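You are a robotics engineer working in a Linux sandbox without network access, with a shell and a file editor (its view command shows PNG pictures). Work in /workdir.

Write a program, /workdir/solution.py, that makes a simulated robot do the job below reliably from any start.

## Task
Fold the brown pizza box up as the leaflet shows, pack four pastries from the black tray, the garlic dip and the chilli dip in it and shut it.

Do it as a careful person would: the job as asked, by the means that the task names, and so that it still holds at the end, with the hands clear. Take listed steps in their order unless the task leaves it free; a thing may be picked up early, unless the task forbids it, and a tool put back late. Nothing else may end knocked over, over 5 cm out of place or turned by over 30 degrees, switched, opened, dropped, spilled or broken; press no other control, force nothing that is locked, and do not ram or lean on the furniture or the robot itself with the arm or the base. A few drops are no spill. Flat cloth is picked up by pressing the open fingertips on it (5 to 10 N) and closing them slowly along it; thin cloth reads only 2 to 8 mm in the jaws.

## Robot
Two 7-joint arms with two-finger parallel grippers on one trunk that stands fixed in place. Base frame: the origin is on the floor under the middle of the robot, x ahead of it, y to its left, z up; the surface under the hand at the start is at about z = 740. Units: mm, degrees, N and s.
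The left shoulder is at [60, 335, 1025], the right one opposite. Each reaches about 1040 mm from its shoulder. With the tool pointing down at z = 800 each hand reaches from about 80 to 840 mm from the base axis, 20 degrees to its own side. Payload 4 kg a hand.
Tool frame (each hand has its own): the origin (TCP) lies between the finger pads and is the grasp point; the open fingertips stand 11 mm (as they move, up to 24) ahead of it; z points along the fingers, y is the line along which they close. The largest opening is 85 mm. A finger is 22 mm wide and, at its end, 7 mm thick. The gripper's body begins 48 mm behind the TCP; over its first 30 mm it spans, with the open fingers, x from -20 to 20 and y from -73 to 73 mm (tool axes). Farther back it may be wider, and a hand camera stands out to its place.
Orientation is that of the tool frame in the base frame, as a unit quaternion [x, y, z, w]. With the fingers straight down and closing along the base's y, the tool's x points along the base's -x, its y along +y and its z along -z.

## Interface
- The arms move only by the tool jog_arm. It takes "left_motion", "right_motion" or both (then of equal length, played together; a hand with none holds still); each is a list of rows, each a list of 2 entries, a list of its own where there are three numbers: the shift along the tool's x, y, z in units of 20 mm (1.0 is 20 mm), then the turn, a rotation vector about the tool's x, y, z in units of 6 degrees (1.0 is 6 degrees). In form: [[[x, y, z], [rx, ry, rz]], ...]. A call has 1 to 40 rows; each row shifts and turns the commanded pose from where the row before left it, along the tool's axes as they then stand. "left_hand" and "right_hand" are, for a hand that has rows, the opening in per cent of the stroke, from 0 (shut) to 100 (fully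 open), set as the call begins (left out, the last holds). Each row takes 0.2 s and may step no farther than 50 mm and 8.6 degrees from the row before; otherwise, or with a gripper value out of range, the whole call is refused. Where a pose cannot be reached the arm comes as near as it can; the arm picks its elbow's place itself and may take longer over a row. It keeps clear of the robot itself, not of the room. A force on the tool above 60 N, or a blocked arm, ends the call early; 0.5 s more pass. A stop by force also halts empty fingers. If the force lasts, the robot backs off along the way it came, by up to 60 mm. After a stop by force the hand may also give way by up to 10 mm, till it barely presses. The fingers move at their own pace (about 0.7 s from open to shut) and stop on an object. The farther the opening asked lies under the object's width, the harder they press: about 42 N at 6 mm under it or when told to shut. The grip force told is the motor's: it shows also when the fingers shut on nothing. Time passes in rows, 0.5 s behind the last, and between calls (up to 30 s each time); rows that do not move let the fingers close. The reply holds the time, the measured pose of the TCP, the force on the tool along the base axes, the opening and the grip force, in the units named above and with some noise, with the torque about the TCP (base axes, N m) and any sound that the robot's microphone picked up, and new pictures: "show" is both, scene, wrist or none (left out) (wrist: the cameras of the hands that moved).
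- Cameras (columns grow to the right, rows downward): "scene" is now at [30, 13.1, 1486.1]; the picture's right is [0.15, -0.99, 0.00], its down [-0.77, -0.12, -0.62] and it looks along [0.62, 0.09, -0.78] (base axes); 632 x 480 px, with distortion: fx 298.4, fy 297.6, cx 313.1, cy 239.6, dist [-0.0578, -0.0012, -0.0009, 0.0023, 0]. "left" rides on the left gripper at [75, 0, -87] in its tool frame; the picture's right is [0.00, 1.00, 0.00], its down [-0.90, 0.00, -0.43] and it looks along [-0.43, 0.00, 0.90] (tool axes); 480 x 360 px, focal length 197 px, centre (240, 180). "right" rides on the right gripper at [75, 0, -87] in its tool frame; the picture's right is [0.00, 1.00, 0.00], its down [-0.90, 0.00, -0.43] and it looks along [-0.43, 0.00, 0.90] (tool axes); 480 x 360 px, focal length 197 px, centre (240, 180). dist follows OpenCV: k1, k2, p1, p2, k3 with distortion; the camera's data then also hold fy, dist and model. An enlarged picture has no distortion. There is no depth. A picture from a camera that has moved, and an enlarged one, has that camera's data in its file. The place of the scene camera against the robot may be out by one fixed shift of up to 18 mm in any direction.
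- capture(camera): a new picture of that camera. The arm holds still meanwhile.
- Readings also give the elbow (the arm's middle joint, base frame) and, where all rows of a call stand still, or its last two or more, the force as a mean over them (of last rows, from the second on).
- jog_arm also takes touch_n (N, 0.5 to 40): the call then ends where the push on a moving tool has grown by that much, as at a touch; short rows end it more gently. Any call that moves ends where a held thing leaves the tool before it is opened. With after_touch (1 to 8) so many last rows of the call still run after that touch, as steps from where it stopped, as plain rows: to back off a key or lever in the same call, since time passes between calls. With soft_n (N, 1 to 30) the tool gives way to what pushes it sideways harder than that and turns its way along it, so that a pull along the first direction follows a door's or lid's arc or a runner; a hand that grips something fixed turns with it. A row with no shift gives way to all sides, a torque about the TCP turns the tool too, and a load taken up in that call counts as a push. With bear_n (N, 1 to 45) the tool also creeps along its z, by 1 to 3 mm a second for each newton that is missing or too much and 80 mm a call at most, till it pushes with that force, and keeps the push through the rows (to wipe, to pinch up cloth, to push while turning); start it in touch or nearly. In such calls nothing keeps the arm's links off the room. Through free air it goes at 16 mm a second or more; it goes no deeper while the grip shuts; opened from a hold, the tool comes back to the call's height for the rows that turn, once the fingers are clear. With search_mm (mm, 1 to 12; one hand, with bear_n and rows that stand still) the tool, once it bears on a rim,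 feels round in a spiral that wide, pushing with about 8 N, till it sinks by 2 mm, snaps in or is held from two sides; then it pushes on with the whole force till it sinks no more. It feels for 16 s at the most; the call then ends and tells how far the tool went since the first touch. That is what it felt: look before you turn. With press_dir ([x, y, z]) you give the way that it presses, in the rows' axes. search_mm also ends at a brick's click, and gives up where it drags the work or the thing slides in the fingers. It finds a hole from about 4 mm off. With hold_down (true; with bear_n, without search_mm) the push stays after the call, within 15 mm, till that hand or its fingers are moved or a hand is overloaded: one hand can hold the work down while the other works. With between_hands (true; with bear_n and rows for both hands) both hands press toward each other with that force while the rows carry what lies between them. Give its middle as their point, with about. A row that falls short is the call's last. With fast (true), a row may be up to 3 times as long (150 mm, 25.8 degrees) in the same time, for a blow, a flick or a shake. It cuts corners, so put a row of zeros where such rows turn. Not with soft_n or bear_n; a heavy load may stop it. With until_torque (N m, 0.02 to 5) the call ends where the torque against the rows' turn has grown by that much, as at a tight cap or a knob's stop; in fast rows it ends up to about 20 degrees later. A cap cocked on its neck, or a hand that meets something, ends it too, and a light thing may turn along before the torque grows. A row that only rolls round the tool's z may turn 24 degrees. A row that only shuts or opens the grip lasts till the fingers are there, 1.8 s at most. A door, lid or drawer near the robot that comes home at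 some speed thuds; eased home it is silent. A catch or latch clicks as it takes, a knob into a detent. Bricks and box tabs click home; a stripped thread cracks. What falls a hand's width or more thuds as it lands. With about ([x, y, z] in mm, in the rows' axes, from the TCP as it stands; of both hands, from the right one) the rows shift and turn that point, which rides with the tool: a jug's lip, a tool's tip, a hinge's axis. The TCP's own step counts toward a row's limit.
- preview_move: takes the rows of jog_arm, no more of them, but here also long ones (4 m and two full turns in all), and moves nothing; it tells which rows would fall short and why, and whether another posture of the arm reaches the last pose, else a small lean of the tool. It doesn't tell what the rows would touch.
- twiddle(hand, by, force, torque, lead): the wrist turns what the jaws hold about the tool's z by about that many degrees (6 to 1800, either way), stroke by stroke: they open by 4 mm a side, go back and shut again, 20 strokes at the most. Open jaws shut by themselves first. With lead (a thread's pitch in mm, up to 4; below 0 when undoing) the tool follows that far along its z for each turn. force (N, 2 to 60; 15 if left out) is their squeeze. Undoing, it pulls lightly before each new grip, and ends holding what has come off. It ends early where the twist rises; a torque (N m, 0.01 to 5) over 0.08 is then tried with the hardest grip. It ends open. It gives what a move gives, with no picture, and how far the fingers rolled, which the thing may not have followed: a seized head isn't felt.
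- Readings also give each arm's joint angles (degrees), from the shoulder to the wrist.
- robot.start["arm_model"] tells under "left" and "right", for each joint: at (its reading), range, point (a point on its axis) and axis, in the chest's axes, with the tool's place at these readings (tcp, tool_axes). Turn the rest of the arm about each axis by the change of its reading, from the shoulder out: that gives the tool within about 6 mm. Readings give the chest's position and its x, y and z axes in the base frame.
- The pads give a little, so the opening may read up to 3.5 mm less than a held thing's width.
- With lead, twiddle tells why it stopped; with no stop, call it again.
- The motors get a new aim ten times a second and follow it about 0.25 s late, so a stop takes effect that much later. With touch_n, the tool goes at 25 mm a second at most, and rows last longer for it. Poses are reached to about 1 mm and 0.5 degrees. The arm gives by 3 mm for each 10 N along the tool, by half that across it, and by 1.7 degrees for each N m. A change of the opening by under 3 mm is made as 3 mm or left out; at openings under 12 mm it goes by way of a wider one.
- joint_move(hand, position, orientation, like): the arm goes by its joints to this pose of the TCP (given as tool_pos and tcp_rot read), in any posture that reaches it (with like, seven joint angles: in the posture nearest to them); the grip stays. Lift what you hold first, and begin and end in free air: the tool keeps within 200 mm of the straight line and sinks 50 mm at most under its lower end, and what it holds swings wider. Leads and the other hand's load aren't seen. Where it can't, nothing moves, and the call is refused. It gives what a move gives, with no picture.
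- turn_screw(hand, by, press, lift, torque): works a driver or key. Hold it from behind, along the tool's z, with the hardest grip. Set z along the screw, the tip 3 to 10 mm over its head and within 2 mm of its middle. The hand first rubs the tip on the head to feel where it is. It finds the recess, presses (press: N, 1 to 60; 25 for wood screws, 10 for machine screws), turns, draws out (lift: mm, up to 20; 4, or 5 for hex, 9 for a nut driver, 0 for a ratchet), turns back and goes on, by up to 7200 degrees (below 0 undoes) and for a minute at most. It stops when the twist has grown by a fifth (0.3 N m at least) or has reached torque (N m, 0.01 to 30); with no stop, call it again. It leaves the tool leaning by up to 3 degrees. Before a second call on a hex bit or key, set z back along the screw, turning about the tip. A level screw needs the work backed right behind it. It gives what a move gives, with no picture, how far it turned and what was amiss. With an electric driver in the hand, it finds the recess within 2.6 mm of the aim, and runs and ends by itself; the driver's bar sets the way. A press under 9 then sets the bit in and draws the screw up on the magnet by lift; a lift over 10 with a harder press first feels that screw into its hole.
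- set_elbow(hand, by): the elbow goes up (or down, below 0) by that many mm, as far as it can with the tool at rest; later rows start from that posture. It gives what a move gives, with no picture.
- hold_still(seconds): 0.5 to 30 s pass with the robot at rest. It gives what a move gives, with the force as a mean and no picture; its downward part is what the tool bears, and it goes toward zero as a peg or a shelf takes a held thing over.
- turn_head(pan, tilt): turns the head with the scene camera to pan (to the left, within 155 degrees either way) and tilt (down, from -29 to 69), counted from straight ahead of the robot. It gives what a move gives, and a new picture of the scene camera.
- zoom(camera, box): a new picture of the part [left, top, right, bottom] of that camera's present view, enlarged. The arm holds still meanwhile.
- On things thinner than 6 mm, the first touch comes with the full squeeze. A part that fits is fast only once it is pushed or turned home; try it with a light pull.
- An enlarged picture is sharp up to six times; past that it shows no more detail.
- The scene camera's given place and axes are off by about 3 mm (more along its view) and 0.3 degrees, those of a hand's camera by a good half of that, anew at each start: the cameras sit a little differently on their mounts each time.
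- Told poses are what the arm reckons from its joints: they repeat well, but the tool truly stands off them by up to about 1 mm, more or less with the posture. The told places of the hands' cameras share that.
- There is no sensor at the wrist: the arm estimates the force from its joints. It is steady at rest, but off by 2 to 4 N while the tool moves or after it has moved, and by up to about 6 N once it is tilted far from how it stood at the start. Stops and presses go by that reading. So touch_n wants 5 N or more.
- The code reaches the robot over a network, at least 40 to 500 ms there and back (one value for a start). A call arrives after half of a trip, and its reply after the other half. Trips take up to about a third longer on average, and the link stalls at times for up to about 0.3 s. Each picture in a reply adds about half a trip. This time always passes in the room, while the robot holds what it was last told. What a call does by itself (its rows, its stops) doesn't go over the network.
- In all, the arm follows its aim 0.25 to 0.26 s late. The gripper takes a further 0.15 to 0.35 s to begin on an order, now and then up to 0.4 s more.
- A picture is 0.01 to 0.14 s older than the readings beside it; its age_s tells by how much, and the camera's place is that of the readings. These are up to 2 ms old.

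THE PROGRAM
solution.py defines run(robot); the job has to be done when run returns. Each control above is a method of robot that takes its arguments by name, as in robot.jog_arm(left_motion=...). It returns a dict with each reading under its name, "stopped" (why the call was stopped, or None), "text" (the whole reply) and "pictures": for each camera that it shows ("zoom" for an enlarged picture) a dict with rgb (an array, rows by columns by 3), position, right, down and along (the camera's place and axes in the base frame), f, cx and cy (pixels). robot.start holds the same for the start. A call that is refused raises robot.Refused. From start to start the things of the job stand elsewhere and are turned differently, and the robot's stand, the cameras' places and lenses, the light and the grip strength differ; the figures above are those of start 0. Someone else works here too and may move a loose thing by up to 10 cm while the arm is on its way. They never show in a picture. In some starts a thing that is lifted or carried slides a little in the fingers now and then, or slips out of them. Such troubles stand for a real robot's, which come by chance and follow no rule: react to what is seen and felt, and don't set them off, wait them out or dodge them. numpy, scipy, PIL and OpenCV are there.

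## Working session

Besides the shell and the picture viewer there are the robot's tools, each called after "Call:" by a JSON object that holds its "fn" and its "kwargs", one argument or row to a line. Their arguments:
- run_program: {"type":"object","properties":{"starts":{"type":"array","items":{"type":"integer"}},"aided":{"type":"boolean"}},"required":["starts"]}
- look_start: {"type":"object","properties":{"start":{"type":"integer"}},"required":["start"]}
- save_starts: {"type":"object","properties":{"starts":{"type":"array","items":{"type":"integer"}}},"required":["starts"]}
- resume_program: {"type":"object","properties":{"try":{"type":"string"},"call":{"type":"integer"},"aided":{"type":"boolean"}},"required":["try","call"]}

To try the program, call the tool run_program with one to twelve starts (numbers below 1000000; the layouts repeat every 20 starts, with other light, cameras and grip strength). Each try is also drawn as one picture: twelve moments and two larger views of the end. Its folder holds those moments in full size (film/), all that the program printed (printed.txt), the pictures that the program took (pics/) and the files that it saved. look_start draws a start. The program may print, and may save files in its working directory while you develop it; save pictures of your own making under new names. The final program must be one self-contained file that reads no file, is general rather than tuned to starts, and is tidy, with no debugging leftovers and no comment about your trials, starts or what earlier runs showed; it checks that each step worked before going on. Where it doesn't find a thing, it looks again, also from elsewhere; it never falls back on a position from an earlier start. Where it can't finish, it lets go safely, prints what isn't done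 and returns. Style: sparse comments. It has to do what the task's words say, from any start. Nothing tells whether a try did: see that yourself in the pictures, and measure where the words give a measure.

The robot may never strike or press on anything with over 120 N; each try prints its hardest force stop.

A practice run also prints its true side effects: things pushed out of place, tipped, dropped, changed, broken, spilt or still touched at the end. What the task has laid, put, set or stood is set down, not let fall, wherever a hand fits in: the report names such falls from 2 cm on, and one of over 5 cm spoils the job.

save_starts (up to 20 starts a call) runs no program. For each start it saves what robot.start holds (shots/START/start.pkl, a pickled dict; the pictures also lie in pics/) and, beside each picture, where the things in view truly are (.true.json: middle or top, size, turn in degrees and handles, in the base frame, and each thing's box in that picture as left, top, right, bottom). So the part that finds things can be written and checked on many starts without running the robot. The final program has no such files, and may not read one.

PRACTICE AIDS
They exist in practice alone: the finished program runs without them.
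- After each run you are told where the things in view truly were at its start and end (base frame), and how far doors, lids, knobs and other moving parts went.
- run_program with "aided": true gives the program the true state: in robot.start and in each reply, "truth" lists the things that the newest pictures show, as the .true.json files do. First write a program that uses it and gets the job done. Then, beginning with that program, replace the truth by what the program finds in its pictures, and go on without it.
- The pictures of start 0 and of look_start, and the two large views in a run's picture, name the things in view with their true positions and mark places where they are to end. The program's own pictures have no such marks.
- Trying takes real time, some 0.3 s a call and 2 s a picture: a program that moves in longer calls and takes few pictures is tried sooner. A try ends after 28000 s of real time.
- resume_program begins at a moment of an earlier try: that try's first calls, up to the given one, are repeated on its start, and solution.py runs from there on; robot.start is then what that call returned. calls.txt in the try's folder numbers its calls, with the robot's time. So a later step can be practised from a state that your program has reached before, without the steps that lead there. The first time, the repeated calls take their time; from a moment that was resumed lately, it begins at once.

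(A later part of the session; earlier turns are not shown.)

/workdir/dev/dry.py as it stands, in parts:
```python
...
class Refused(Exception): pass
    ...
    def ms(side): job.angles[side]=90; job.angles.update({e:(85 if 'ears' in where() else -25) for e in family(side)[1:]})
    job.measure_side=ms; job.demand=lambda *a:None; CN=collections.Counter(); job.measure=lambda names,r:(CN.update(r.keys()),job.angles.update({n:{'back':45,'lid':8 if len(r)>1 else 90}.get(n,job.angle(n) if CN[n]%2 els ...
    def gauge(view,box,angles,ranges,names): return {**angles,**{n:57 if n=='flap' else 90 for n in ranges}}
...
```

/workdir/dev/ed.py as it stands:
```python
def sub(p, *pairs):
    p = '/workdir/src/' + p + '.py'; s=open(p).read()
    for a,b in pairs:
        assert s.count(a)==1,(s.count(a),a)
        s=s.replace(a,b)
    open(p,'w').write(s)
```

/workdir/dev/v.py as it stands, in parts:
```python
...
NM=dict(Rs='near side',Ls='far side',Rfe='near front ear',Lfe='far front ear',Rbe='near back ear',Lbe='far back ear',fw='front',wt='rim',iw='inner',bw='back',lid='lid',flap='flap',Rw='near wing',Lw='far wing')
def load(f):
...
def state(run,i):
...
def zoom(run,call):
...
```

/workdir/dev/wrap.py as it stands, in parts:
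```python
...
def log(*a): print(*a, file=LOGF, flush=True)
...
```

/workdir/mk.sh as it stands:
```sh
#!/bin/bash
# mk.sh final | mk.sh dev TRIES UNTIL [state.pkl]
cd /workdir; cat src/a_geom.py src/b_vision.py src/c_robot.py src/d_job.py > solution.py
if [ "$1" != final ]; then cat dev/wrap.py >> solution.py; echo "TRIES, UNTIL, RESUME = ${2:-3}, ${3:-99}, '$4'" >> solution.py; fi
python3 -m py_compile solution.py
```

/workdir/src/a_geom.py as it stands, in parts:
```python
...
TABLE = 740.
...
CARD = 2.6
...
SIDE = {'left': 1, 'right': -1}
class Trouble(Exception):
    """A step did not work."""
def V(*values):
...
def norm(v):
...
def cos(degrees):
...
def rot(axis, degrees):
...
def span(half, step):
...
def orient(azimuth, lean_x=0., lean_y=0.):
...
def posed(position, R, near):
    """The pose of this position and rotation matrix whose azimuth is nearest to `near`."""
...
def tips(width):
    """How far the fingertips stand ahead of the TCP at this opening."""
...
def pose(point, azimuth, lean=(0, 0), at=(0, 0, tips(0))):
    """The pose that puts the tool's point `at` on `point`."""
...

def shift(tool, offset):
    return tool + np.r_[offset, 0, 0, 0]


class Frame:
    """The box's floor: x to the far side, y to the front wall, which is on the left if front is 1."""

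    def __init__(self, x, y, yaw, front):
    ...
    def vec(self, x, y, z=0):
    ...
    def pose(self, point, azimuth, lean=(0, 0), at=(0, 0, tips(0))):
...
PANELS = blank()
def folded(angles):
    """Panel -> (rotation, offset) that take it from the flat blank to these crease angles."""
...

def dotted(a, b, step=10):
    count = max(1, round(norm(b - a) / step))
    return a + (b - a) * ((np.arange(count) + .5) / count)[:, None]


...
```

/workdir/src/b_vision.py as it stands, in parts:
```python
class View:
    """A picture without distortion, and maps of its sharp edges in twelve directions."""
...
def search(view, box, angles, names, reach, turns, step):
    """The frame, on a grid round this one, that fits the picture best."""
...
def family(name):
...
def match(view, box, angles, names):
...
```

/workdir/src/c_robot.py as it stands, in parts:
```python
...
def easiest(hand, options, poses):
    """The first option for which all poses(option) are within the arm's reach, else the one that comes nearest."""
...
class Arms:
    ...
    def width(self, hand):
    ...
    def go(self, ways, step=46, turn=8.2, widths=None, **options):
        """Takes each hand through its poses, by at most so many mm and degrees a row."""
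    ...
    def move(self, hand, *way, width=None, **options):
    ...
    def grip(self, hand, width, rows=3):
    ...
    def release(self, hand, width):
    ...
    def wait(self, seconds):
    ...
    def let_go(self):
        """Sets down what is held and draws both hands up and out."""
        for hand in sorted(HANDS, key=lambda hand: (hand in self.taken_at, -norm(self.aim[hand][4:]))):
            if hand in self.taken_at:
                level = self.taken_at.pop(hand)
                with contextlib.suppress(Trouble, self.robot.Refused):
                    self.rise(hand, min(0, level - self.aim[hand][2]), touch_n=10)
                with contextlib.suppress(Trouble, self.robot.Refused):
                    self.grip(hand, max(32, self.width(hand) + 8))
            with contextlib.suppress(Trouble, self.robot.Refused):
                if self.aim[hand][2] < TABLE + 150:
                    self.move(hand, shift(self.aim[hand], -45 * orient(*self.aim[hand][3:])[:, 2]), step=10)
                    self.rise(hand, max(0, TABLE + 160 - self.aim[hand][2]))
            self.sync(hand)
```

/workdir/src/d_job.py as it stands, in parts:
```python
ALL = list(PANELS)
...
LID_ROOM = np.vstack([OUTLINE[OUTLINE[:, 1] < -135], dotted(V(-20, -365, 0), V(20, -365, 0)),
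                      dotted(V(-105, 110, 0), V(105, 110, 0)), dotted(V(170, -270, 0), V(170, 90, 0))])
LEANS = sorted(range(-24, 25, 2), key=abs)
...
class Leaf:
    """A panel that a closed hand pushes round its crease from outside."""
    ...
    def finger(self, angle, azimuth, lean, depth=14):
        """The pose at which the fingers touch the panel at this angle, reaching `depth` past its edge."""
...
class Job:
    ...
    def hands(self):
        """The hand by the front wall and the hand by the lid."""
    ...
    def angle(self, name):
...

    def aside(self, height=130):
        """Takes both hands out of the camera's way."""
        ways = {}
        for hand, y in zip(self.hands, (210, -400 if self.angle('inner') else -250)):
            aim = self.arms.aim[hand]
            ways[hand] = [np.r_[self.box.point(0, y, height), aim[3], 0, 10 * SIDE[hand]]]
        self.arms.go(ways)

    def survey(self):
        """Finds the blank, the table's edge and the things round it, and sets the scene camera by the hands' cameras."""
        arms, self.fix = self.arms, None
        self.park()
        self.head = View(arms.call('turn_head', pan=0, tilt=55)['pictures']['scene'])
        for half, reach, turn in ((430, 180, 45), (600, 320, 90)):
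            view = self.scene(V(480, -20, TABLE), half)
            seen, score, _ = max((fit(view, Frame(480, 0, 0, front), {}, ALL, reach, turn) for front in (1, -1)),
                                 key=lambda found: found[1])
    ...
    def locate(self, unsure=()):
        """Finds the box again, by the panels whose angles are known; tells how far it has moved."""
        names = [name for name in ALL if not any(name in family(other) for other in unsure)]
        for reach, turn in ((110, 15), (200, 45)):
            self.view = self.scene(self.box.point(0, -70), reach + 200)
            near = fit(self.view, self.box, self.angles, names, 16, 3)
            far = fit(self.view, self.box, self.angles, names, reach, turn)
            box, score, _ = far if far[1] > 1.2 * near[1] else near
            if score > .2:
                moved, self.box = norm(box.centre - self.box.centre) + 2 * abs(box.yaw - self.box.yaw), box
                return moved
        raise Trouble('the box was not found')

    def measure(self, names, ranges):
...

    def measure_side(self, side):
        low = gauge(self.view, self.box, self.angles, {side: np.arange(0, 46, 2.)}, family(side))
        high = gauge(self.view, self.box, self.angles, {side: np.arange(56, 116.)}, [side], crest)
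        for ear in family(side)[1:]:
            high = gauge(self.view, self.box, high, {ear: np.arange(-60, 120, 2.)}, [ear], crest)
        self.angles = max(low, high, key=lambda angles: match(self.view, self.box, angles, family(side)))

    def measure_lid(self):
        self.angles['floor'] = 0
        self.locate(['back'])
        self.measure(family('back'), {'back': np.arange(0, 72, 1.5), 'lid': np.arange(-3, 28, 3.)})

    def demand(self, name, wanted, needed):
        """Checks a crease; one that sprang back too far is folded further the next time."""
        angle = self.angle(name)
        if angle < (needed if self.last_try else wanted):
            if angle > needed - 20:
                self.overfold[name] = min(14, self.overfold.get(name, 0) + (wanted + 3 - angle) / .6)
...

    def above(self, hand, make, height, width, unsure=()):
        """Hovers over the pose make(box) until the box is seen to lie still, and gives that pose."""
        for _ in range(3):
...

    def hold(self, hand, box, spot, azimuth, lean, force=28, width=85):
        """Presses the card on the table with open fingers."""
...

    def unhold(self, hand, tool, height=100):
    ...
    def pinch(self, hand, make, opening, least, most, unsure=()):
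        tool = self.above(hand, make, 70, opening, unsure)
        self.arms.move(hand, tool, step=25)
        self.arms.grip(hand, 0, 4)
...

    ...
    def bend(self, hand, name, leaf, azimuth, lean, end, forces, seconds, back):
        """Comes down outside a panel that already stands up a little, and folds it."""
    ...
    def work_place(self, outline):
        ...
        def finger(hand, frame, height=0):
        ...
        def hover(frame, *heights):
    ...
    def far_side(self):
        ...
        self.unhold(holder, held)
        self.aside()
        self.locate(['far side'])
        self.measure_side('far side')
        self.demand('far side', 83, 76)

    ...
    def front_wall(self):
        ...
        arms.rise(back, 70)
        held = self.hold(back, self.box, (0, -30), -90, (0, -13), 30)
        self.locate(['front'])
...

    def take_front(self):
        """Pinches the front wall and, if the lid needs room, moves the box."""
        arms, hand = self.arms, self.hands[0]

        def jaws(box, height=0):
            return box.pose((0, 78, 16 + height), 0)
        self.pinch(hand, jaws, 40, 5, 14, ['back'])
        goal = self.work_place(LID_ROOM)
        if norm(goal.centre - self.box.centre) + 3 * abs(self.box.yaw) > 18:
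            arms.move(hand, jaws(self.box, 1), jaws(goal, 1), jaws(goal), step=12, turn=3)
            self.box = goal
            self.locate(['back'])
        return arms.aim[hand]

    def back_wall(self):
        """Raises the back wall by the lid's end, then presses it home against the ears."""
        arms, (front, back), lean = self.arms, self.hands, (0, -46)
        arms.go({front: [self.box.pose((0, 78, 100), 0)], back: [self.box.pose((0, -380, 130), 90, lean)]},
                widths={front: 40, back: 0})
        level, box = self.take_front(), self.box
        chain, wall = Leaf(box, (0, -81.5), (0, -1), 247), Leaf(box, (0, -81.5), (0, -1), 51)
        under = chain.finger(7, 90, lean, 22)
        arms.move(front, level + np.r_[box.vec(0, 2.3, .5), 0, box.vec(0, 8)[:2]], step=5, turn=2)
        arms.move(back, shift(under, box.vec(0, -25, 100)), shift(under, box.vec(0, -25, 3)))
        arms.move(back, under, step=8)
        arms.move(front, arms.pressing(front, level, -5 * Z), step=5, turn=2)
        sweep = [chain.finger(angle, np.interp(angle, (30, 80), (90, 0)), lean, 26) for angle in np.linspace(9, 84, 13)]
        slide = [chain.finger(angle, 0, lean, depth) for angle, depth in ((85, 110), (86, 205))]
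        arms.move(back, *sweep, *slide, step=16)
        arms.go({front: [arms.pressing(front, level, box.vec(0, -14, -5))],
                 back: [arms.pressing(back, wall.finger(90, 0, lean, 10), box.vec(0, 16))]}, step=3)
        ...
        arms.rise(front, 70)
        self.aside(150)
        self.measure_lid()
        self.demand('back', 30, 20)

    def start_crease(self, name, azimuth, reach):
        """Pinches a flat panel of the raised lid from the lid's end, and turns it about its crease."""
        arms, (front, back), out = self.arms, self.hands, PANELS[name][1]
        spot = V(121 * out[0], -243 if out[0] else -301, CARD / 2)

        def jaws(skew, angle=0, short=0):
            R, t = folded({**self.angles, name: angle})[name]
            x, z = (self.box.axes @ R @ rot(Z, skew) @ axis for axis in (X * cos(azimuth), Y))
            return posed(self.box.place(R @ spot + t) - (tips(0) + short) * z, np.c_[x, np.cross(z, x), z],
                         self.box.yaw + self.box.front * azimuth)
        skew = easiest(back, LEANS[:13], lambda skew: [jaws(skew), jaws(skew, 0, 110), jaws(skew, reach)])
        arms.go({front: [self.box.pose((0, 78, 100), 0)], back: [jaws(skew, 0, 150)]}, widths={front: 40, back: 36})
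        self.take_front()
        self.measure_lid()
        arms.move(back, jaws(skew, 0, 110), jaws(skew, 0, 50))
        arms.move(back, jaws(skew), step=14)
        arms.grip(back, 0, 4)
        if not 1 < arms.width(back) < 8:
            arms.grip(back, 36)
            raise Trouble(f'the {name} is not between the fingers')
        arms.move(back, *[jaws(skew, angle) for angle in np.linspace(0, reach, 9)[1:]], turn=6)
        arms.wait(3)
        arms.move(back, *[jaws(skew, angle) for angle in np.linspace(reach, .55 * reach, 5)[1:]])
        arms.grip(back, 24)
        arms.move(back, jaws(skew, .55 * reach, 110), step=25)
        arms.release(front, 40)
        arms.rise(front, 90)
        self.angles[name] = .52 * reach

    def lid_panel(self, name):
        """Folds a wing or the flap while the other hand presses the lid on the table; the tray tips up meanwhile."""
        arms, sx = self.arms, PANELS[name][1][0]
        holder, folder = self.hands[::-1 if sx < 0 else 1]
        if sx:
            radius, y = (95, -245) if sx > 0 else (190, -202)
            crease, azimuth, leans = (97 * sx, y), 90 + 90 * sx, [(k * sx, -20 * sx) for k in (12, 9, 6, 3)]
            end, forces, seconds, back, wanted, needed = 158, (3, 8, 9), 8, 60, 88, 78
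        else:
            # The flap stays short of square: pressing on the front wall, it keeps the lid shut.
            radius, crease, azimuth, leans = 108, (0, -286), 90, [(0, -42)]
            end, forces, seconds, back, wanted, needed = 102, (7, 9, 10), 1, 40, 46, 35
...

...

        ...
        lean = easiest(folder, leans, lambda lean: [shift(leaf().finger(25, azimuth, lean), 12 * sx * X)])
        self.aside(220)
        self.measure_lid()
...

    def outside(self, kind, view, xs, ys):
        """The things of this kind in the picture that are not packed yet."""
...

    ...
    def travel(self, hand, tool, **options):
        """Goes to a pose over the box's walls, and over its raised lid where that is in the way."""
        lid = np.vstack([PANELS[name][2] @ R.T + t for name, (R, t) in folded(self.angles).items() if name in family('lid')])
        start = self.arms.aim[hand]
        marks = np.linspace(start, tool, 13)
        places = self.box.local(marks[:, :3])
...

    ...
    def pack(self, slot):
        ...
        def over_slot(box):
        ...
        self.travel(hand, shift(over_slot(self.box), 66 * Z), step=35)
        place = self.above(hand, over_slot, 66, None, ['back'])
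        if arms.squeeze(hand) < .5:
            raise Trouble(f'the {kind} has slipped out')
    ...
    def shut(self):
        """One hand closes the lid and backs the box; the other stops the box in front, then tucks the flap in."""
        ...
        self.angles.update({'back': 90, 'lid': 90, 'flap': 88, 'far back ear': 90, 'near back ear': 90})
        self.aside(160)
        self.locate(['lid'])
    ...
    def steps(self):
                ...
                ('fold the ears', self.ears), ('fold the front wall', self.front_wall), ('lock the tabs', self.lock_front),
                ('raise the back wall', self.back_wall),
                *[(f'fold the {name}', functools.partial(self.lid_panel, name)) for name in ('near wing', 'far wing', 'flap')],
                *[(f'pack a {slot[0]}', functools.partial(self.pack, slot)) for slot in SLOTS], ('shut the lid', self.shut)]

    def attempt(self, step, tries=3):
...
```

```bash
cd /workdir; cat > dev/edj.py <<'E'
exec(open('/workdir/dev/ed.py').read())
s=open('/workdir/src/d_job.py').read()
def between(a,b,new):
    global s
    assert s.count(a)==1,(s.count(a),a)
    i=s.index(a); j=s.index(b,i); s=s[:i]+new+s[j:]
def rep(a,b,n=1):
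    global s
    assert s.count(a)==n,(s.count(a),a); s=s.replace(a,b)
def done(): open('/workdir/src/d_job.py','w').write(s)
E
cat > /tmp/e.py <<'E'
exec(open('/workdir/dev/edj.py').read())
sub('a_geom',('''def shift(tool, offset):
    return tool + np.r_[offset, 0, 0, 0]
''','''def shift(tool, offset):
    return tool + np.r_[offset, 0, 0, 0]


def drawn_back(tool, distance):
    return shift(tool, -distance * orient(*tool[3:])[:, 2])
'''),('''def dotted(a''','''def corners(angles, names):
    return np.vstack([PANELS[name][2] @ R.T + t for name, (R, t) in folded(angles).items() if name in names])


def dotted(a'''))
sub('c_robot',("shift(self.aim[hand], -45 * orient(*self.aim[hand][3:])[:, 2])","drawn_back(self.aim[hand], 45)"))
between('    def aside(','    def survey','''    def aside(self):
        """Takes both hands out of the camera's way."""
        ways, height = {}, TABLE + max(130, corners(self.angles, ALL)[:, 2].max() + 55)
        for hand, y in zip(self.hands, (210, -400 if self.angle('inner') else -250)):
            aim = self.arms.aim[hand]
            ways[hand] = [shift(aim, max(0, height - aim[2]) * Z),
                          np.r_[self.box.point(0, y)[:2], height, aim[3], 0, 10 * SIDE[hand]]]
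        self.arms.go(ways)

''')
s=s.replace('self.aside(150)','self.aside()').replace('self.aside(220)','self.aside()').replace('self.aside(160)','self.aside()')
rep('''            if score > .2:
                moved, self.box = norm(box.centre - self.box.centre) + 2 * abs(box.yaw - self.box.yaw), box
                return moved
''','''            moved = norm(box.centre - self.box.centre) + 2 * abs(box.yaw - self.box.yaw)
            if score > (.18 if moved < 25 else .32):
                self.box = box
                return moved
''')
between('    def measure_side','    def demand','''    def measure_panel(self, name):
        """A low panel shows by its outline, an upright one by its cut edge."""
        low = gauge(self.view, self.box, self.angles, {name: np.arange(0, 53, 2.)}, family(name))
        high = gauge(self.view, self.box, self.angles, {name: np.arange(50, 116.)}, [name], crest)
        for ear in family(name)[1:]:
            high = gauge(self.view, self.box, high, {ear: np.arange(-60, 120, 2.)}, [ear], crest)
        self.angles = max(low, high, key=lambda angles: match(self.view, self.box, angles, family(name)))

    def measure_lid(self):
        """Finds out whether the box stands on its floor or lies on its lid, and how far the back wall is up."""
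        start, known, found = self.box, self.angles, []
        for tipped, unsure in ((0, ['back']), (1, ['front', 'far side', 'near side'])):
            self.box, self.angles = start, {**known, 'floor': tipped * known['back']}
            with contextlib.suppress(Trouble):
                self.locate(unsure)
                trials = [{**known, 'floor': tipped * back, 'back': back} for back in np.arange(0, 66, .75)]
                angles = max(trials, key=lambda trial: match(self.view, self.box, trial, ALL))
                found.append((match(self.view, self.box, angles, ALL), self.box, angles))
        if not found:
            raise Trouble('the box was not found')
        _, self.box, self.angles = max(found, key=lambda entry: entry[0])

''')
s=s.replace('self.measure_side(','self.measure_panel(')
between('    def above(','    def hold','''    def hover(self, hand, make, width=None, unsure=()):
        """Keeps the hand at the pose make(box) until the box is seen to lie still."""
        for _ in range(3):
            self.arms.move(hand, make(self.box), width=width)
            if self.locate(unsure) < 8:
                return
        raise Trouble('the box keeps moving')

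''')
rep('''        tool = self.above(hand, make, 70, opening, unsure)
''','''        self.hover(hand, lambda box: drawn_back(make(box), 70), opening, unsure)
        tool = make(self.box)
''')
rep('''        place = self.above(hand, over_slot, 66, None, ['back'])
''','''        self.hover(hand, lambda box: shift(over_slot(box), 66 * Z), unsure=['back'])
        place = over_slot(self.box)
''')
between('    def take_front','    def back_wall','''    def take_front(self):
        """Pinches the front wall of the standing or tipped box. Gives the grip's pose for any tip about the back crease."""
        arms, hand = self.arms, self.hands[0]

        def jaws(box, lean, tip=0):
            turn = box.axes @ rot(X, tip) @ box.axes.T
            point = box.point(0, -81.5) + turn @ box.vec(0, 159.5, 16)
            R = turn @ orient(box.yaw, *box.vec(lean, 0)[:2])
            return posed(point - tips(0) * R[:, 2], R, box.yaw)
        lean = easiest(hand, LEANS, lambda lean: [jaws(self.box, lean), drawn_back(jaws(self.box, lean, 42), 70)])
        self.pinch(hand, lambda box: jaws(box, lean, self.angle('floor')), 40, 5, 14, ['back'] * (not self.angle('floor')))
        goal = self.work_place(LID_ROOM)
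        if not self.angle('floor') and norm(goal.centre - self.box.centre) + 3 * abs(self.box.yaw) > 18:
            arms.move(hand, shift(jaws(self.box, lean), Z), shift(jaws(goal, lean), Z), jaws(goal, lean), step=12, turn=3)
            self.box = goal
            self.locate(['back'])
            return functools.partial(jaws, goal, lean)
        return functools.partial(jaws, self.box, lean)

    def tip(self, jaws, angle):
        """Turns the pinched box about its back crease, and lets go."""
        arms, hand = self.arms, self.hands[0]
        arms.move(hand, *map(jaws, np.linspace(self.angle('floor'), angle, 8)[1:]), step=9)
        self.angles['floor'] = angle
        arms.release(hand, 40)
        arms.move(hand, drawn_back(arms.aim[hand], 80), step=25)
        self.aside()
        self.measure_lid()

''')
rep("level, box = self.take_front(), self.box","level, box = self.take_front()(), self.box")
rep('''        self.aside()
        self.measure_lid()
        self.demand('back', 30, 20)''','''        self.angles['back'] = 40
        self.aside()
        self.measure_lid()
        self.demand('back', 30, 20)''')
between('    def start_crease','    def outside','''    def start_crease(self, name, azimuth, reach):
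        """Pinches a flat panel of the raised lid from the lid's end, and turns it about its crease."""
        arms, hand, sx = self.arms, self.hands[1], PANELS[name][1][0]
        spot = V(121 * sx, -243 if sx else -301, CARD / 2)

        def jaws(skew, angle=0):
            R, t = folded({**self.angles, name: angle})[name]
            x, z = (self.box.axes @ R @ rot(Z, skew) @ axis for axis in (X * cos(azimuth), Y))
            return posed(self.box.place(R @ spot + t) - tips(0) * z, np.c_[x, np.cross(z, x), z],
                         self.box.yaw + self.box.front * azimuth)
        skew = easiest(hand, LEANS[:13], lambda skew: [jaws(skew), drawn_back(jaws(skew), 120), jaws(skew, reach)])
        arms.move(hand, drawn_back(jaws(skew), 120), drawn_back(jaws(skew), 50), width=36)
        arms.move(hand, jaws(skew), step=14)
        arms.grip(hand, 0, 4)
        if not 1 < arms.width(hand) < 8:
            arms.grip(hand, 36)
            raise Trouble(f'the {name} is not between the fingers')
        arms.move(hand, *[jaws(skew, angle) for angle in np.linspace(0, reach, 9)[1:]], turn=6)
        self.angles[name] = .55 * reach
        arms.wait(3)
        arms.move(hand, *[jaws(skew, angle) for angle in np.linspace(reach, .55 * reach, 5)[1:]])
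        arms.grip(hand, 24)
        arms.move(hand, drawn_back(arms.aim[hand], 120), step=25)

    def stand_up(self):
        if self.retry:
            self.aside()
            self.measure_lid()
        if self.angle('floor'):
            self.tip(self.take_front(), 0)
        if self.angle('floor'):
            raise Trouble('the box still lies on its lid')

    def lay_on_lid(self):
        """Starts the creases of the wings and the flap, and tips the box so that the table backs the lid."""
        self.stand_up()
        jaws = self.take_front()
        self.measure(family('back'), {'back': self.angle('back') + span(6, .75)})
        for name, azimuth, reach in (('far wing', 0, 80), ('near wing', 180, 80), ('flap', 180, 56)):
            if self.angle(name) < 15:
                self.start_crease(name, azimuth, reach)
        self.arms.move(self.hands[1], np.r_[self.box.point(0, -430, 230), self.arms.aim[self.hands[1]][3], 0, 0])
        self.tip(jaws, self.angle('back') - 2)
        if not self.angle('floor'):
            raise Trouble('the box does not lie on its lid')

    def lid_panel(self, name):
        """Folds a wing or the flap while the other hand presses the lid on the table."""
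        arms, (sx, sy, _) = self.arms, PANELS[name][1]
        holder, folder = self.hands[::-1 if sx < 0 else 1]
        if sx:
            spot, y = ((0, -175), -245) if sx > 0 else ((10, -270), -202)
            crease, azimuth, leans = (97 * sx, y), 90 + 90 * sx, [(k * sx, -20 * sx) for k in (12, 9, 6, 3)]
            fold, limits = (158, (3, 8, 9), 8, 60), (88, 78)
        else:
            # The flap stays short of square: pressing on the front wall, it keeps the lid shut.
            spot, crease, azimuth, leans = (0, -190), (0, -286), 90, [(0, -42)]
            fold, limits = (102, (7, 9, 10), 1, 40), (46, 35)

        def leaf():
            return Leaf(self.box, crease, (sx, sy), 42)
        if self.retry:
            self.aside()
            self.measure_lid()
        if self.angle(name) < 15 or not self.angle('floor'):
            self.lay_on_lid()
        lean = easiest(folder, leans, lambda lean: [shift(leaf().finger(25, azimuth, lean), 12 * sx * X)])
        slant = (0, -10 if sx < 0 else 10)
        arms.go({holder: [self.box.pose((*spot, 200), 90, slant)], folder: [shift(leaf().finger(25, azimuth, lean), 180 * Z)]},
                widths={holder: 85, folder: 0})
        self.locate(['front', name])
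        held = self.hold(holder, self.box, spot, 90, slant, 33)
        self.bend(folder, name, leaf(), azimuth, lean, *fold)
        self.unhold(holder, held)
        self.aside()
        self.locate(['front', name])
        self.measure_panel(name)
        self.demand(name, *limits)

''')
rep("lid = np.vstack([PANELS[name][2] @ R.T + t for name, (R, t) in folded(self.angles).items() if name in family('lid')])\n        start = self.arms.aim[hand]\n        marks = np.linspace(start, tool, 13)",
    "lid, marks = corners(self.angles, family('lid')), np.linspace(self.arms.aim[hand], tool, 13)")
rep('''        self.measure_lid()
        R, t = folded(self.angles)['lid']''','''        self.locate(['back'])
        self.measure(family('back'), {'back': np.arange(15, 72, 1.5), 'lid': np.arange(0, 70 if self.retry else 9, 3.)})
        R, t = folded(self.angles)['lid']''')
rep('''('raise the back wall', self.back_wall),
''','''('raise the back wall', self.back_wall), ('crease the lid', self.lay_on_lid),
''')
rep("""for name in ('near wing', 'far wing', 'flap')],
""","""for name in ('near wing', 'far wing', 'flap')],
                ('stand the box up', self.stand_up),
""")
done()
E
python3 /tmp/e.py && python3 - <<'E'
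s=open('/workdir/dev/dry.py').read()
s=s.replace("job.measure_side=ms;","job.measure_panel=lambda n:ms(n) if 'side' in n else job.angles.update({n:57 if n=='flap' else 95}); job.measure_lid=lambda:job.angles.update(back=38,floor=38*bool(job.angle('floor')));")
s=s.replace("{'back':45,","{'back':38,").replace("'lid':8 if","'lid':0 if")
open('/workdir/dev/dry.py','w').write(s)
E
python3 dev/dry.py 2>&1 | cut -c1-200 | tail -12
cat > /tmp/t8.py <<'E'
exec(open('/tmp/v.py').read())
for run in('033_start11','035_start9','035_start18','035_start4'):
    d=sorted(glob.glob(f'/workdir/runs/{run}*'))[-1]
    L=open(d+'/log.txt').read().split('\n'); step=0; last=None; loc=None
    for l in L:
        if l.startswith('==='): step=int(l.split()[1])
        m=re.match(r'#(\d+) t=\d+ zoom',l)
        if m: last=int(m[1])
        if 'LOC' in l: loc=l
        if 'EST' in l and step in(6,7,8) and loc:
            S,b=state(run,1); name={6:'near wing',7:'far wing',8:'flap'}[step]
            m=re.search(r'LOC \[\s*(\S+)\s+(\S+)\s*\],(\S+)',loc); b=Frame(float(m[1]),float(m[2]),float(m[3]),b.front)
            v=View(load(zoom(run,last)),S['fix'][1]); A={NM[k]:float(x) for k,x in re.findall(r'(\w+)=(\S+)',l)}
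            lo=gauge(v,b,A,{name:np.arange(0,53,2.)},[name]); hi=gauge(v,b,A,{name:np.arange(50,116.)},[name],crest)
            print(run,name,A[name],'| low %d %.2f high %d %.2f'%(lo[name],match(v,b,lo,[name]),hi[name],match(v,b,hi,[name])),re.findall(r'(?:flap|Rw|Lw)=\d+',loc))
E
python3 /tmp/t8.py
```

```text
16 edge 400.0 46[438.  49.] 70[552.  49.] 69 47 12 41 72 29 29 22[552.  49.] 16 21 21 21 21 26 26 41 total 631
17 edge 350.0 45[388. -62.] 64[502. -62.] 69 47 12 41 73 29 29 22[502. -62.] 16 21 24 21 24 26 23 41 total 627
18 edge 251.0 44[331. -78.] 70[439. -78.] 69 47 12 41 72 29 29 22[439. -78.] 16 28 25 25 27 25 21 43 total 647
19 edge 350.0 45[388.   7.] 64[502.  -1.] 69 47 12 43 72 29 29 22[502.  19.] 16 21 21 21 21 28 23 41 total 626
close right lay_on_lid:1135>start_crease:1112 n 1 [(9, -12)]
close right lay_on_lid:1135>start_crease:1115 n 1 [(9, -9)]
far left lid_panel:1163 n 2 [(11, -21), (17, -13)]
far left lid_panel:1166>hold:776 n 2 [(11, -9), (17, -1)]
far left lid_panel:1169>aside:679 n 2 [(11, -14), (17, -6)]
far right lid_panel:1163 n 1 [(16, -3)]
goods front_wall:995 n 1 [(4, 1)]
room far_side:859>slide_to_edge:838 n 3 [(14, -22), (0, -15), (7, -5)]
033_start11 near wing 91.0 | low 50 0.09 high 91 1.10 []
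033_start11 far wing 98.0 | low 40 0.27 high 97 0.75 []
033_start11 flap 56.0 | low 52 0.82 high 55 1.04 ['flap=57']
035_start9 near wing 93.0 | low 0 0.01 high 93 0.69 []
035_start9 far wing 96.0 | low 38 0.41 high 95 0.42 []
035_start9 flap 7.0 | low 8 0.25 high 102 0.05 ['flap=3']
035_start9 flap 51.0 | low 52 0.60 high 52 0.60 ['flap=57']
035_start18 near wing 93.0 | low 26 0.14 high 94 1.05 []
035_start18 far wing 97.0 | low 44 0.44 high 96 0.83 []
035_start18 flap 57.0 | low 52 0.53 high 56 1.10 ['flap=58']
035_start4 near wing 94.0 | low 26 0.11 high 94 0.98 []
035_start4 far wing 97.0 | low 16 0.41 high 96 0.74 []
035_start4 flap 55.0 | low 52 0.66 high 55 1.16 ['flap=57']
```

```bash
cd /workdir; cat > /tmp/e.py <<'E'
exec(open('/workdir/dev/edj.py').read())
rep('''        self.angles = max(low, high, key=lambda angles: match(self.view, self.box, angles, family(name)))
''','''        low_fit, high_fit = (match(self.view, self.box, angles, family(name)) for angles in (low, high))
        self.angles = high if high_fit > .7 * low_fit else low
''')
rep("slant = (0, -10 if sx < 0 else 10)","slant = (0, -10 if sx < 0 else 15)")
rep("self.box.pose((*spot, 200), 90, slant)], folder: [shift(leaf().finger(25, azimuth, lean), 180 * Z)]","self.box.pose((*spot, 175), 90, slant)], folder: [shift(leaf().finger(25, azimuth, lean), 165 * Z)]")
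rep("spot, 90, slant, 33)","spot, 90, slant, 28)")
rep("(0, -30), -90, (0, -13), 30)","(0, -30), -90, (0, -13), 26)")
done()
E
python3 /tmp/e.py; python3 dev/dry.py 9 11 16 17 2>&1 | cut -c1-200 | tail -8; ./mk.sh dev 2 99 /workdir/runs/036_start9/state7.pkl; grep === runs/036_start{9,18}/log.txt | tail -9
```

```text
9 edge 201.0 42[322. 114.] 69[389. 130.] 69 47 12 41 75 29 29 22[389. 130.] 16 21 21 21 21 26 26 41 total 628
11 edge 394.0 44[432. -33.] 64[546. -33.] 69 47 12 41 73 29 29 22[546. -33.] 16 21 24 21 21 26 23 41 total 623
16 edge 400.0 46[438.  49.] 70[552.  49.] 69 47 12 41 72 29 29 22[552.  49.] 16 21 21 21 21 26 26 41 total 630
17 edge 350.0 45[388. -62.] 64[502. -62.] 69 47 12 41 73 29 29 22[502. -62.] 16 21 24 21 24 26 23 41 total 626
close right lay_on_lid:1136>start_crease:1113 n 1 [(9, -12)]
close right lay_on_lid:1136>start_crease:1116 n 1 [(9, -9)]
runs/036_start9/log.txt:=== 7 fold the near wing from call 148
runs/036_start18/log.txt:=== 0 find the blank from call 0
runs/036_start18/log.txt:=== 1 fold the far side from call 12
runs/036_start18/log.txt:=== 2 fold the near side from call 33
runs/036_start18/log.txt:=== 3 fold the ears from call 63
runs/036_start18/log.txt:=== 4 fold the front wall from call 93
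runs/036_start18/log.txt:=== 5 lock the tabs from call 119
runs/036_start18/log.txt:=== 6 raise the back wall from call 128
runs/036_start18/log.txt:=== 7 fold the near wing from call 146
```

```bash
cd /workdir; ./mk.sh dev 2
```

```text
(no output)
```

Call:
{"fn": "run_program", "kwargs": {
  "starts": [23,31,38],
  "aided": true
}}

```text
start 23: the program ran to its end; ended at 673 s after 316 calls; force stops 0; side effects: none; picture: runs/037_start23/film.png
truly, at the start (base frame, mm): brown pizza box middle [456.0, 93.0, 741.0], turned 152.0 degrees; pastry middle [604.0, 424.0, 755.0], turned 80.0 degrees; brown pizza box inside top [455.0, 92.0, 743.0], turned 152.0 degrees; pastry middle [536.0, 430.0, 755.0], turned 83.0 degrees; pastry middle [469.0, 437.0, 755.0], turned 86.0 degrees; pastry middle [401.0, 443.0, 755.0], turned 89.0 degrees; garlic dip middle [578.0, -416.0, 756.0], turned 177.0 degrees; chilli dip middle [582.0, -326.0, 756.0], turned 177.0 degrees; black tray middle [502.0, 434.0, 745.0], turned 85.0 degrees; brown pizza box inner wall middle [533.0, 238.0, 741.0], turned to -0.0 degrees (shut 90.0, open 0.0); brown pizza box wall top middle [519.0, 213.0, 741.0], turned to -0.0 degrees (shut 90.0, open 0.0); brown pizza box right front ear middle [394.0, 248.0, 741.0], turned to -0.0 degrees (shut 90.0, open 0.0); brown pizza box front wall middle [506.0, 188.0, 741.0], turned to -0.0 degrees (shut 90.0, open 0.0); brown pizza box lid middle [357.0, -92.0, 741.0], turned to -0.0 degrees (shut 90.0, open 0.0); brown pizza box back wall middle [405.0, -2.0, 741.0], turned to -0.0 degrees (shut 90.0, open 0.0); brown pizza box right lid wing middle [253.0, -40.0, 741.0], turned to 0.0 degrees (shut 90.0, open 0.0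)
truly, at the end (base frame, mm): brown pizza box middle [489.0, 98.0, 741.0], turned -179.0 degrees; pastry middle [437.0, 305.0, 752.0], turned 62.0 degrees; brown pizza box inside top [489.0, 96.0, 743.0], turned -179.0 degrees; pastry middle [436.0, 66.0, 754.0], turned 0.0 degrees; pastry middle [540.0, 128.0, 754.0], turned 90.0 degrees; pastry middle [489.0, 127.0, 754.0], turned 90.0 degrees; garlic dip middle [578.0, -416.0, 756.0], turned 177.0 degrees; chilli dip middle [582.0, -326.0, 756.0], turned 177.0 degrees; black tray middle [502.0, 434.0, 745.0], turned 85.0 degrees; white tray middle [580.0, -371.0, 745.0], turned 177.0 degrees
truly, parts that move: brown pizza box inner wall turns from 90 (shut) to 0 (open) degrees: -0 at the start, -0 to 108.8 on the way, 91.9 at the end; brown pizza box wall top turns from 90 (shut) to 0 (open) degrees: -0 at the start, -0.1 to 97.2 on the way, 87.3 at the end; brown pizza box right front ear turns from 90 (shut) to 0 (open) degrees: -0 at the start, -64.9 to 122.6 on the way, 89.6 at the end; brown pizza box front wall turns from 90 (shut) to 0 (open) degrees: -0 at the start, -1.9 to 90.5 on the way, 89.4 at the end; brown pizza box lid turns from 90 (shut) to 0 (open) degrees: -0 at the start, -1.1 to 2.3 on the way, -0.9 at the end; brown pizza box back wall turns from 90 (shut) to 0 (open) degrees: -0 at the start, -0 to 90.9 on the way, 37 at the end; brown pizza box right lid wing turns from 90 (shut) to 0 (open) degrees: 0 at the start, 0 to 161.6 on the way, 96.1 at the end; brown pizza box left lid wing turns from 90 (shut) to 0 (open) degrees: 0 at the start, -0.3 to 164.4 on the way, 97.8 at the end
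TROUBLE #247 stopped in row 9 (left hand): the held thing left the tool; the commanded pose is now the measured one ['pack:1309', 'travel:1281', 'move:561']
TROUBLE #308 no pastry was found ['pack:1296', 'seek:1191']
TROUBLE #316 no pastry was found ['pack:1296', 'seek:1191']
FAILED pack a pastry no pastry was found

start 31: the program ran to its end; ended at 789 s after 343 calls; force stops 0; side effects: none; picture: runs/037_start31/film.png
truly, at the start (base frame, mm): brown pizza box middle [572.0, -33.0, 741.0], turned -180.0 degrees; pastry middle [529.0, 268.0, 755.0], turned -83.0 degrees; brown pizza box inside top [572.0, -35.0, 743.0], turned -180.0 degrees; pastry middle [729.0, 308.0, 755.0], turned -74.0 degrees; pastry middle [595.0, 281.0, 755.0], turned -80.0 degrees; pastry middle [662.0, 295.0, 755.0], turned -77.0 degrees; garlic dip middle [500.0, -458.0, 756.0], turned 68.0 degrees; chilli dip middle [584.0, -491.0, 756.0], turned 68.0 degrees; brown pizza box back wall middle [573.0, -140.0, 741.0], turned to -0.0 degrees (shut 90.0, open 0.0); black tray middle [629.0, 288.0, 745.0], turned -78.0 degrees; brown pizza box right back ear middle [446.0, -141.0, 741.0], turned to 0.0 degrees (shut 90.0, open 0.0); brown pizza box lid middle [574.0, -242.0, 741.0], turned to 0.0 degrees (shut 90.0, open 0.0); brown pizza box right lid wing middle [457.0, -246.0, 741.0], turned to 0.0 degrees (shut 90.0, open 0.0); brown pizza box inner wall middle [571.0, 132.0, 741.0], turned to -0.0 degrees (shut 90.0, open 0.0); brown pizza box right side middle [445.0, -34.0, 741.0], turned to 0.0 degrees (shut 90.0, open 0.0); brown pizza box wall top middle [571.0, 103.0, 741.0], turned to -0.0 degrees (shut 90.0, open 0.0)
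truly, at the end (base frame, mm): brown pizza box middle [559.0, -32.0, 741.0], turned -180.0 degrees; pastry middle [503.0, -63.0, 754.0], turned 0.0 degrees; brown pizza box inside top [559.0, -33.0, 743.0], turned -180.0 degrees; pastry middle [610.0, -4.0, 754.0], turned -91.0 degrees; pastry middle [561.0, -3.0, 754.0], turned -91.0 degrees; pastry middle [509.0, -2.0, 754.0], turned -91.0 degrees; white tray middle [542.0, -474.0, 745.0], turned 68.0 degrees; brown pizza box wall top middle [559.0, 47.0, 793.0], turned to 87.3 degrees (shut 90.0, open 0.0); brown pizza box front wall middle [559.0, 50.0, 767.0], turned to 89.4 degrees (shut 90.0, open 0.0); brown pizza box inner wall middle [559.0, 43.0, 768.0], turned to 91.9 degrees (shut 90.0, open 0.0); brown pizza box lid flap middle [559.0, 38.0, 765.0], turned to 85.0 degrees (shut 90.0, open 0.0); black tray middle [629.0, 288.0, 745.0], turned -78.0 degrees; brown pizza box lid middle [559.0, -39.0, 789.0], turned to 94.8 degrees (shut 90.0, open 0.0); brown pizza box right side middle [457.0, -32.0, 767.0], turned to 90.3 degrees (shut 90.0, open 0.0); brown pizza box right lid wing middle [464.0, -36.0, 769.0], turned to 96.1 degrees (shut 90.0, open 0.0); brown pizza box left side middle [660.0, -32.0, 767.0], turned to 90.3 degrees (shut 90.0, open 0.0)
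truly, parts that move: brown pizza box back wall turns from 90 (shut) to 0 (open) degrees: -0 at the start, -0.4 to 91.2 on the way, 87.7 at the end; brown pizza box right back ear turns from 90 (shut) to 0 (open) degrees: 0 at the start, -64 to 149.1 on the way, 89.5 at the end; brown pizza box lid turns from 90 (shut) to 0 (open) degrees: 0 at the start, -1 to 94.8 on the way, 94.8 at the end; brown pizza box right lid wing turns from 90 (shut) to 0 (open) degrees: 0 at the start, -0.1 to 162 on the way, 96.1 at the end; brown pizza box inner wall turns from 90 (shut) to 0 (open) degrees: -0 at the start, -0 to 109 on the way, 91.9 at the end; brown pizza box right side turns from 90 (shut) to 0 (open) degrees: 0 at the start, 0 to 156.3 on the way, 90.3 at the end; brown pizza box wall top turns from 90 (shut) to 0 (open) degrees: -0 at the start, -0 to 97.4 on the way, 87.3 at the end; brown pizza box left back ear turns from 90 (shut) to 0 (open) degrees: 0 at the start, -36 to 149 on the way, 89.5 at the end
DONE 788.3

start 38: the program ran to its end; ended at 747 s after 351 calls; force stops 0; side effects: none; picture: runs/037_start38/film.png
truly, at the start (base frame, mm): brown pizza box middle [454.0, -78.0, 741.0], turned -5.0 degrees; pastry middle [417.0, 380.0, 755.0], turned 108.0 degrees; brown pizza box inside top [454.0, -76.0, 743.0], turned -5.0 degrees; pastry middle [615.0, 429.0, 755.0], turned 99.0 degrees; pastry middle [549.0, 412.0, 755.0], turned 102.0 degrees; pastry middle [483.0, 396.0, 755.0], turned 105.0 degrees; garlic dip middle [447.0, -390.0, 756.0], turned 115.0 degrees; chilli dip middle [529.0, -352.0, 756.0], turned 115.0 degrees; brown pizza box front wall middle [444.0, -185.0, 741.0], turned to -0.0 degrees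 (shut 90.0, open 0.0); brown pizza box lid flap middle [482.0, 228.0, 741.0], turned to 0.0 degrees (shut 90.0, open 0.0); brown pizza box wall top middle [441.0, -213.0, 741.0], turned to -0.0 degrees (shut 90.0, open 0.0); brown pizza box left side middle [327.0, -66.0, 741.0], turned to 0.0 degrees (shut 90.0, open 0.0); brown pizza box inner wall middle [438.0, -242.0, 741.0], turned to -0.0 degrees (shut 90.0, open 0.0); brown pizza box right side middle [580.0, -90.0, 741.0], turned to 0.0 degrees (shut 90.0, open 0.0); black tray middle [516.0, 404.0, 745.0], turned 104.0 degrees; brown pizza box back wall middle [464.0, 29.0, 741.0], turned to -0.0 degrees (shut 90.0, open 0.0)
truly, at the end (base frame, mm): brown pizza box middle [487.0, -58.0, 741.0], turned 0.0 degrees; pastry middle [435.0, -24.0, 754.0], turned -180.0 degrees; brown pizza box inside top [487.0, -56.0, 743.0], turned 0.0 degrees; pastry middle [542.0, -87.0, 754.0], turned 89.0 degrees; pastry middle [489.0, -88.0, 754.0], turned 89.0 degrees; pastry middle [438.0, -87.0, 754.0], turned 89.0 degrees; black tray middle [516.0, 404.0, 745.0], turned 104.0 degrees; brown pizza box wall top middle [487.0, -136.0, 793.0], turned to 87.6 degrees (shut 90.0, open 0.0); white tray middle [488.0, -371.0, 745.0], turned 115.0 degrees; brown pizza box front wall middle [487.0, -140.0, 767.0], turned to 89.4 degrees (shut 90.0, open 0.0); brown pizza box inner wall middle [487.0, -133.0, 768.0], turned to 91.6 degrees (shut 90.0, open 0.0); brown pizza box lid flap middle [487.0, -128.0, 765.0], turned to 85.0 degrees (shut 90.0, open 0.0); brown pizza box lid middle [487.0, -51.0, 789.0], turned to 94.8 degrees (shut 90.0, open 0.0); brown pizza box right side middle [589.0, -59.0, 767.0], turned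 to 90.5 degrees (shut 90.0, open 0.0); brown pizza box right lid wing middle [582.0, -54.0, 770.0], turned to 97.9 degrees (shut 90.0, open 0.0); brown pizza box left side middle [386.0, -57.0, 767.0], turned to 89.7 degrees (shut 90.0, open 0.0)
truly, parts that move: brown pizza box front wall turns from 90 (shut) to 0 (open) degrees: -0 at the start, -1.9 to 90.5 on the way, 89.4 at the end; brown pizza box lid flap turns from 90 (shut) to 0 (open) degrees: 0 at the start, 0 to 107 on the way, 85 at the end; brown pizza box wall top turns from 90 (shut) to 0 (open) degrees: -0 at the start, -0.1 to 97.3 on the way, 87.6 at the end; brown pizza box left side turns from 90 (shut) to 0 (open) degrees: 0 at the start, -6.5 to 155.6 on the way, 89.7 at the end; brown pizza box inner wall turns from 90 (shut) to 0 (open) degrees: -0 at the start, -0 to 108.8 on the way, 91.6 at the end; brown pizza box right side turns from 90 (shut) to 0 (open) degrees: 0 at the start, 0 to 156.3 on the way, 90.5 at the end; brown pizza box back wall turns from 90 (shut) to 0 (open) degrees: -0 at the start, -0 to 90.6 on the way, 87.7 at the end; brown pizza box left front ear turns from 90 (shut) to 0 (open) degrees: -0 at the start, -61.5 to 126.8 on the way, 89.6 at the end
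DONE 747.2
```

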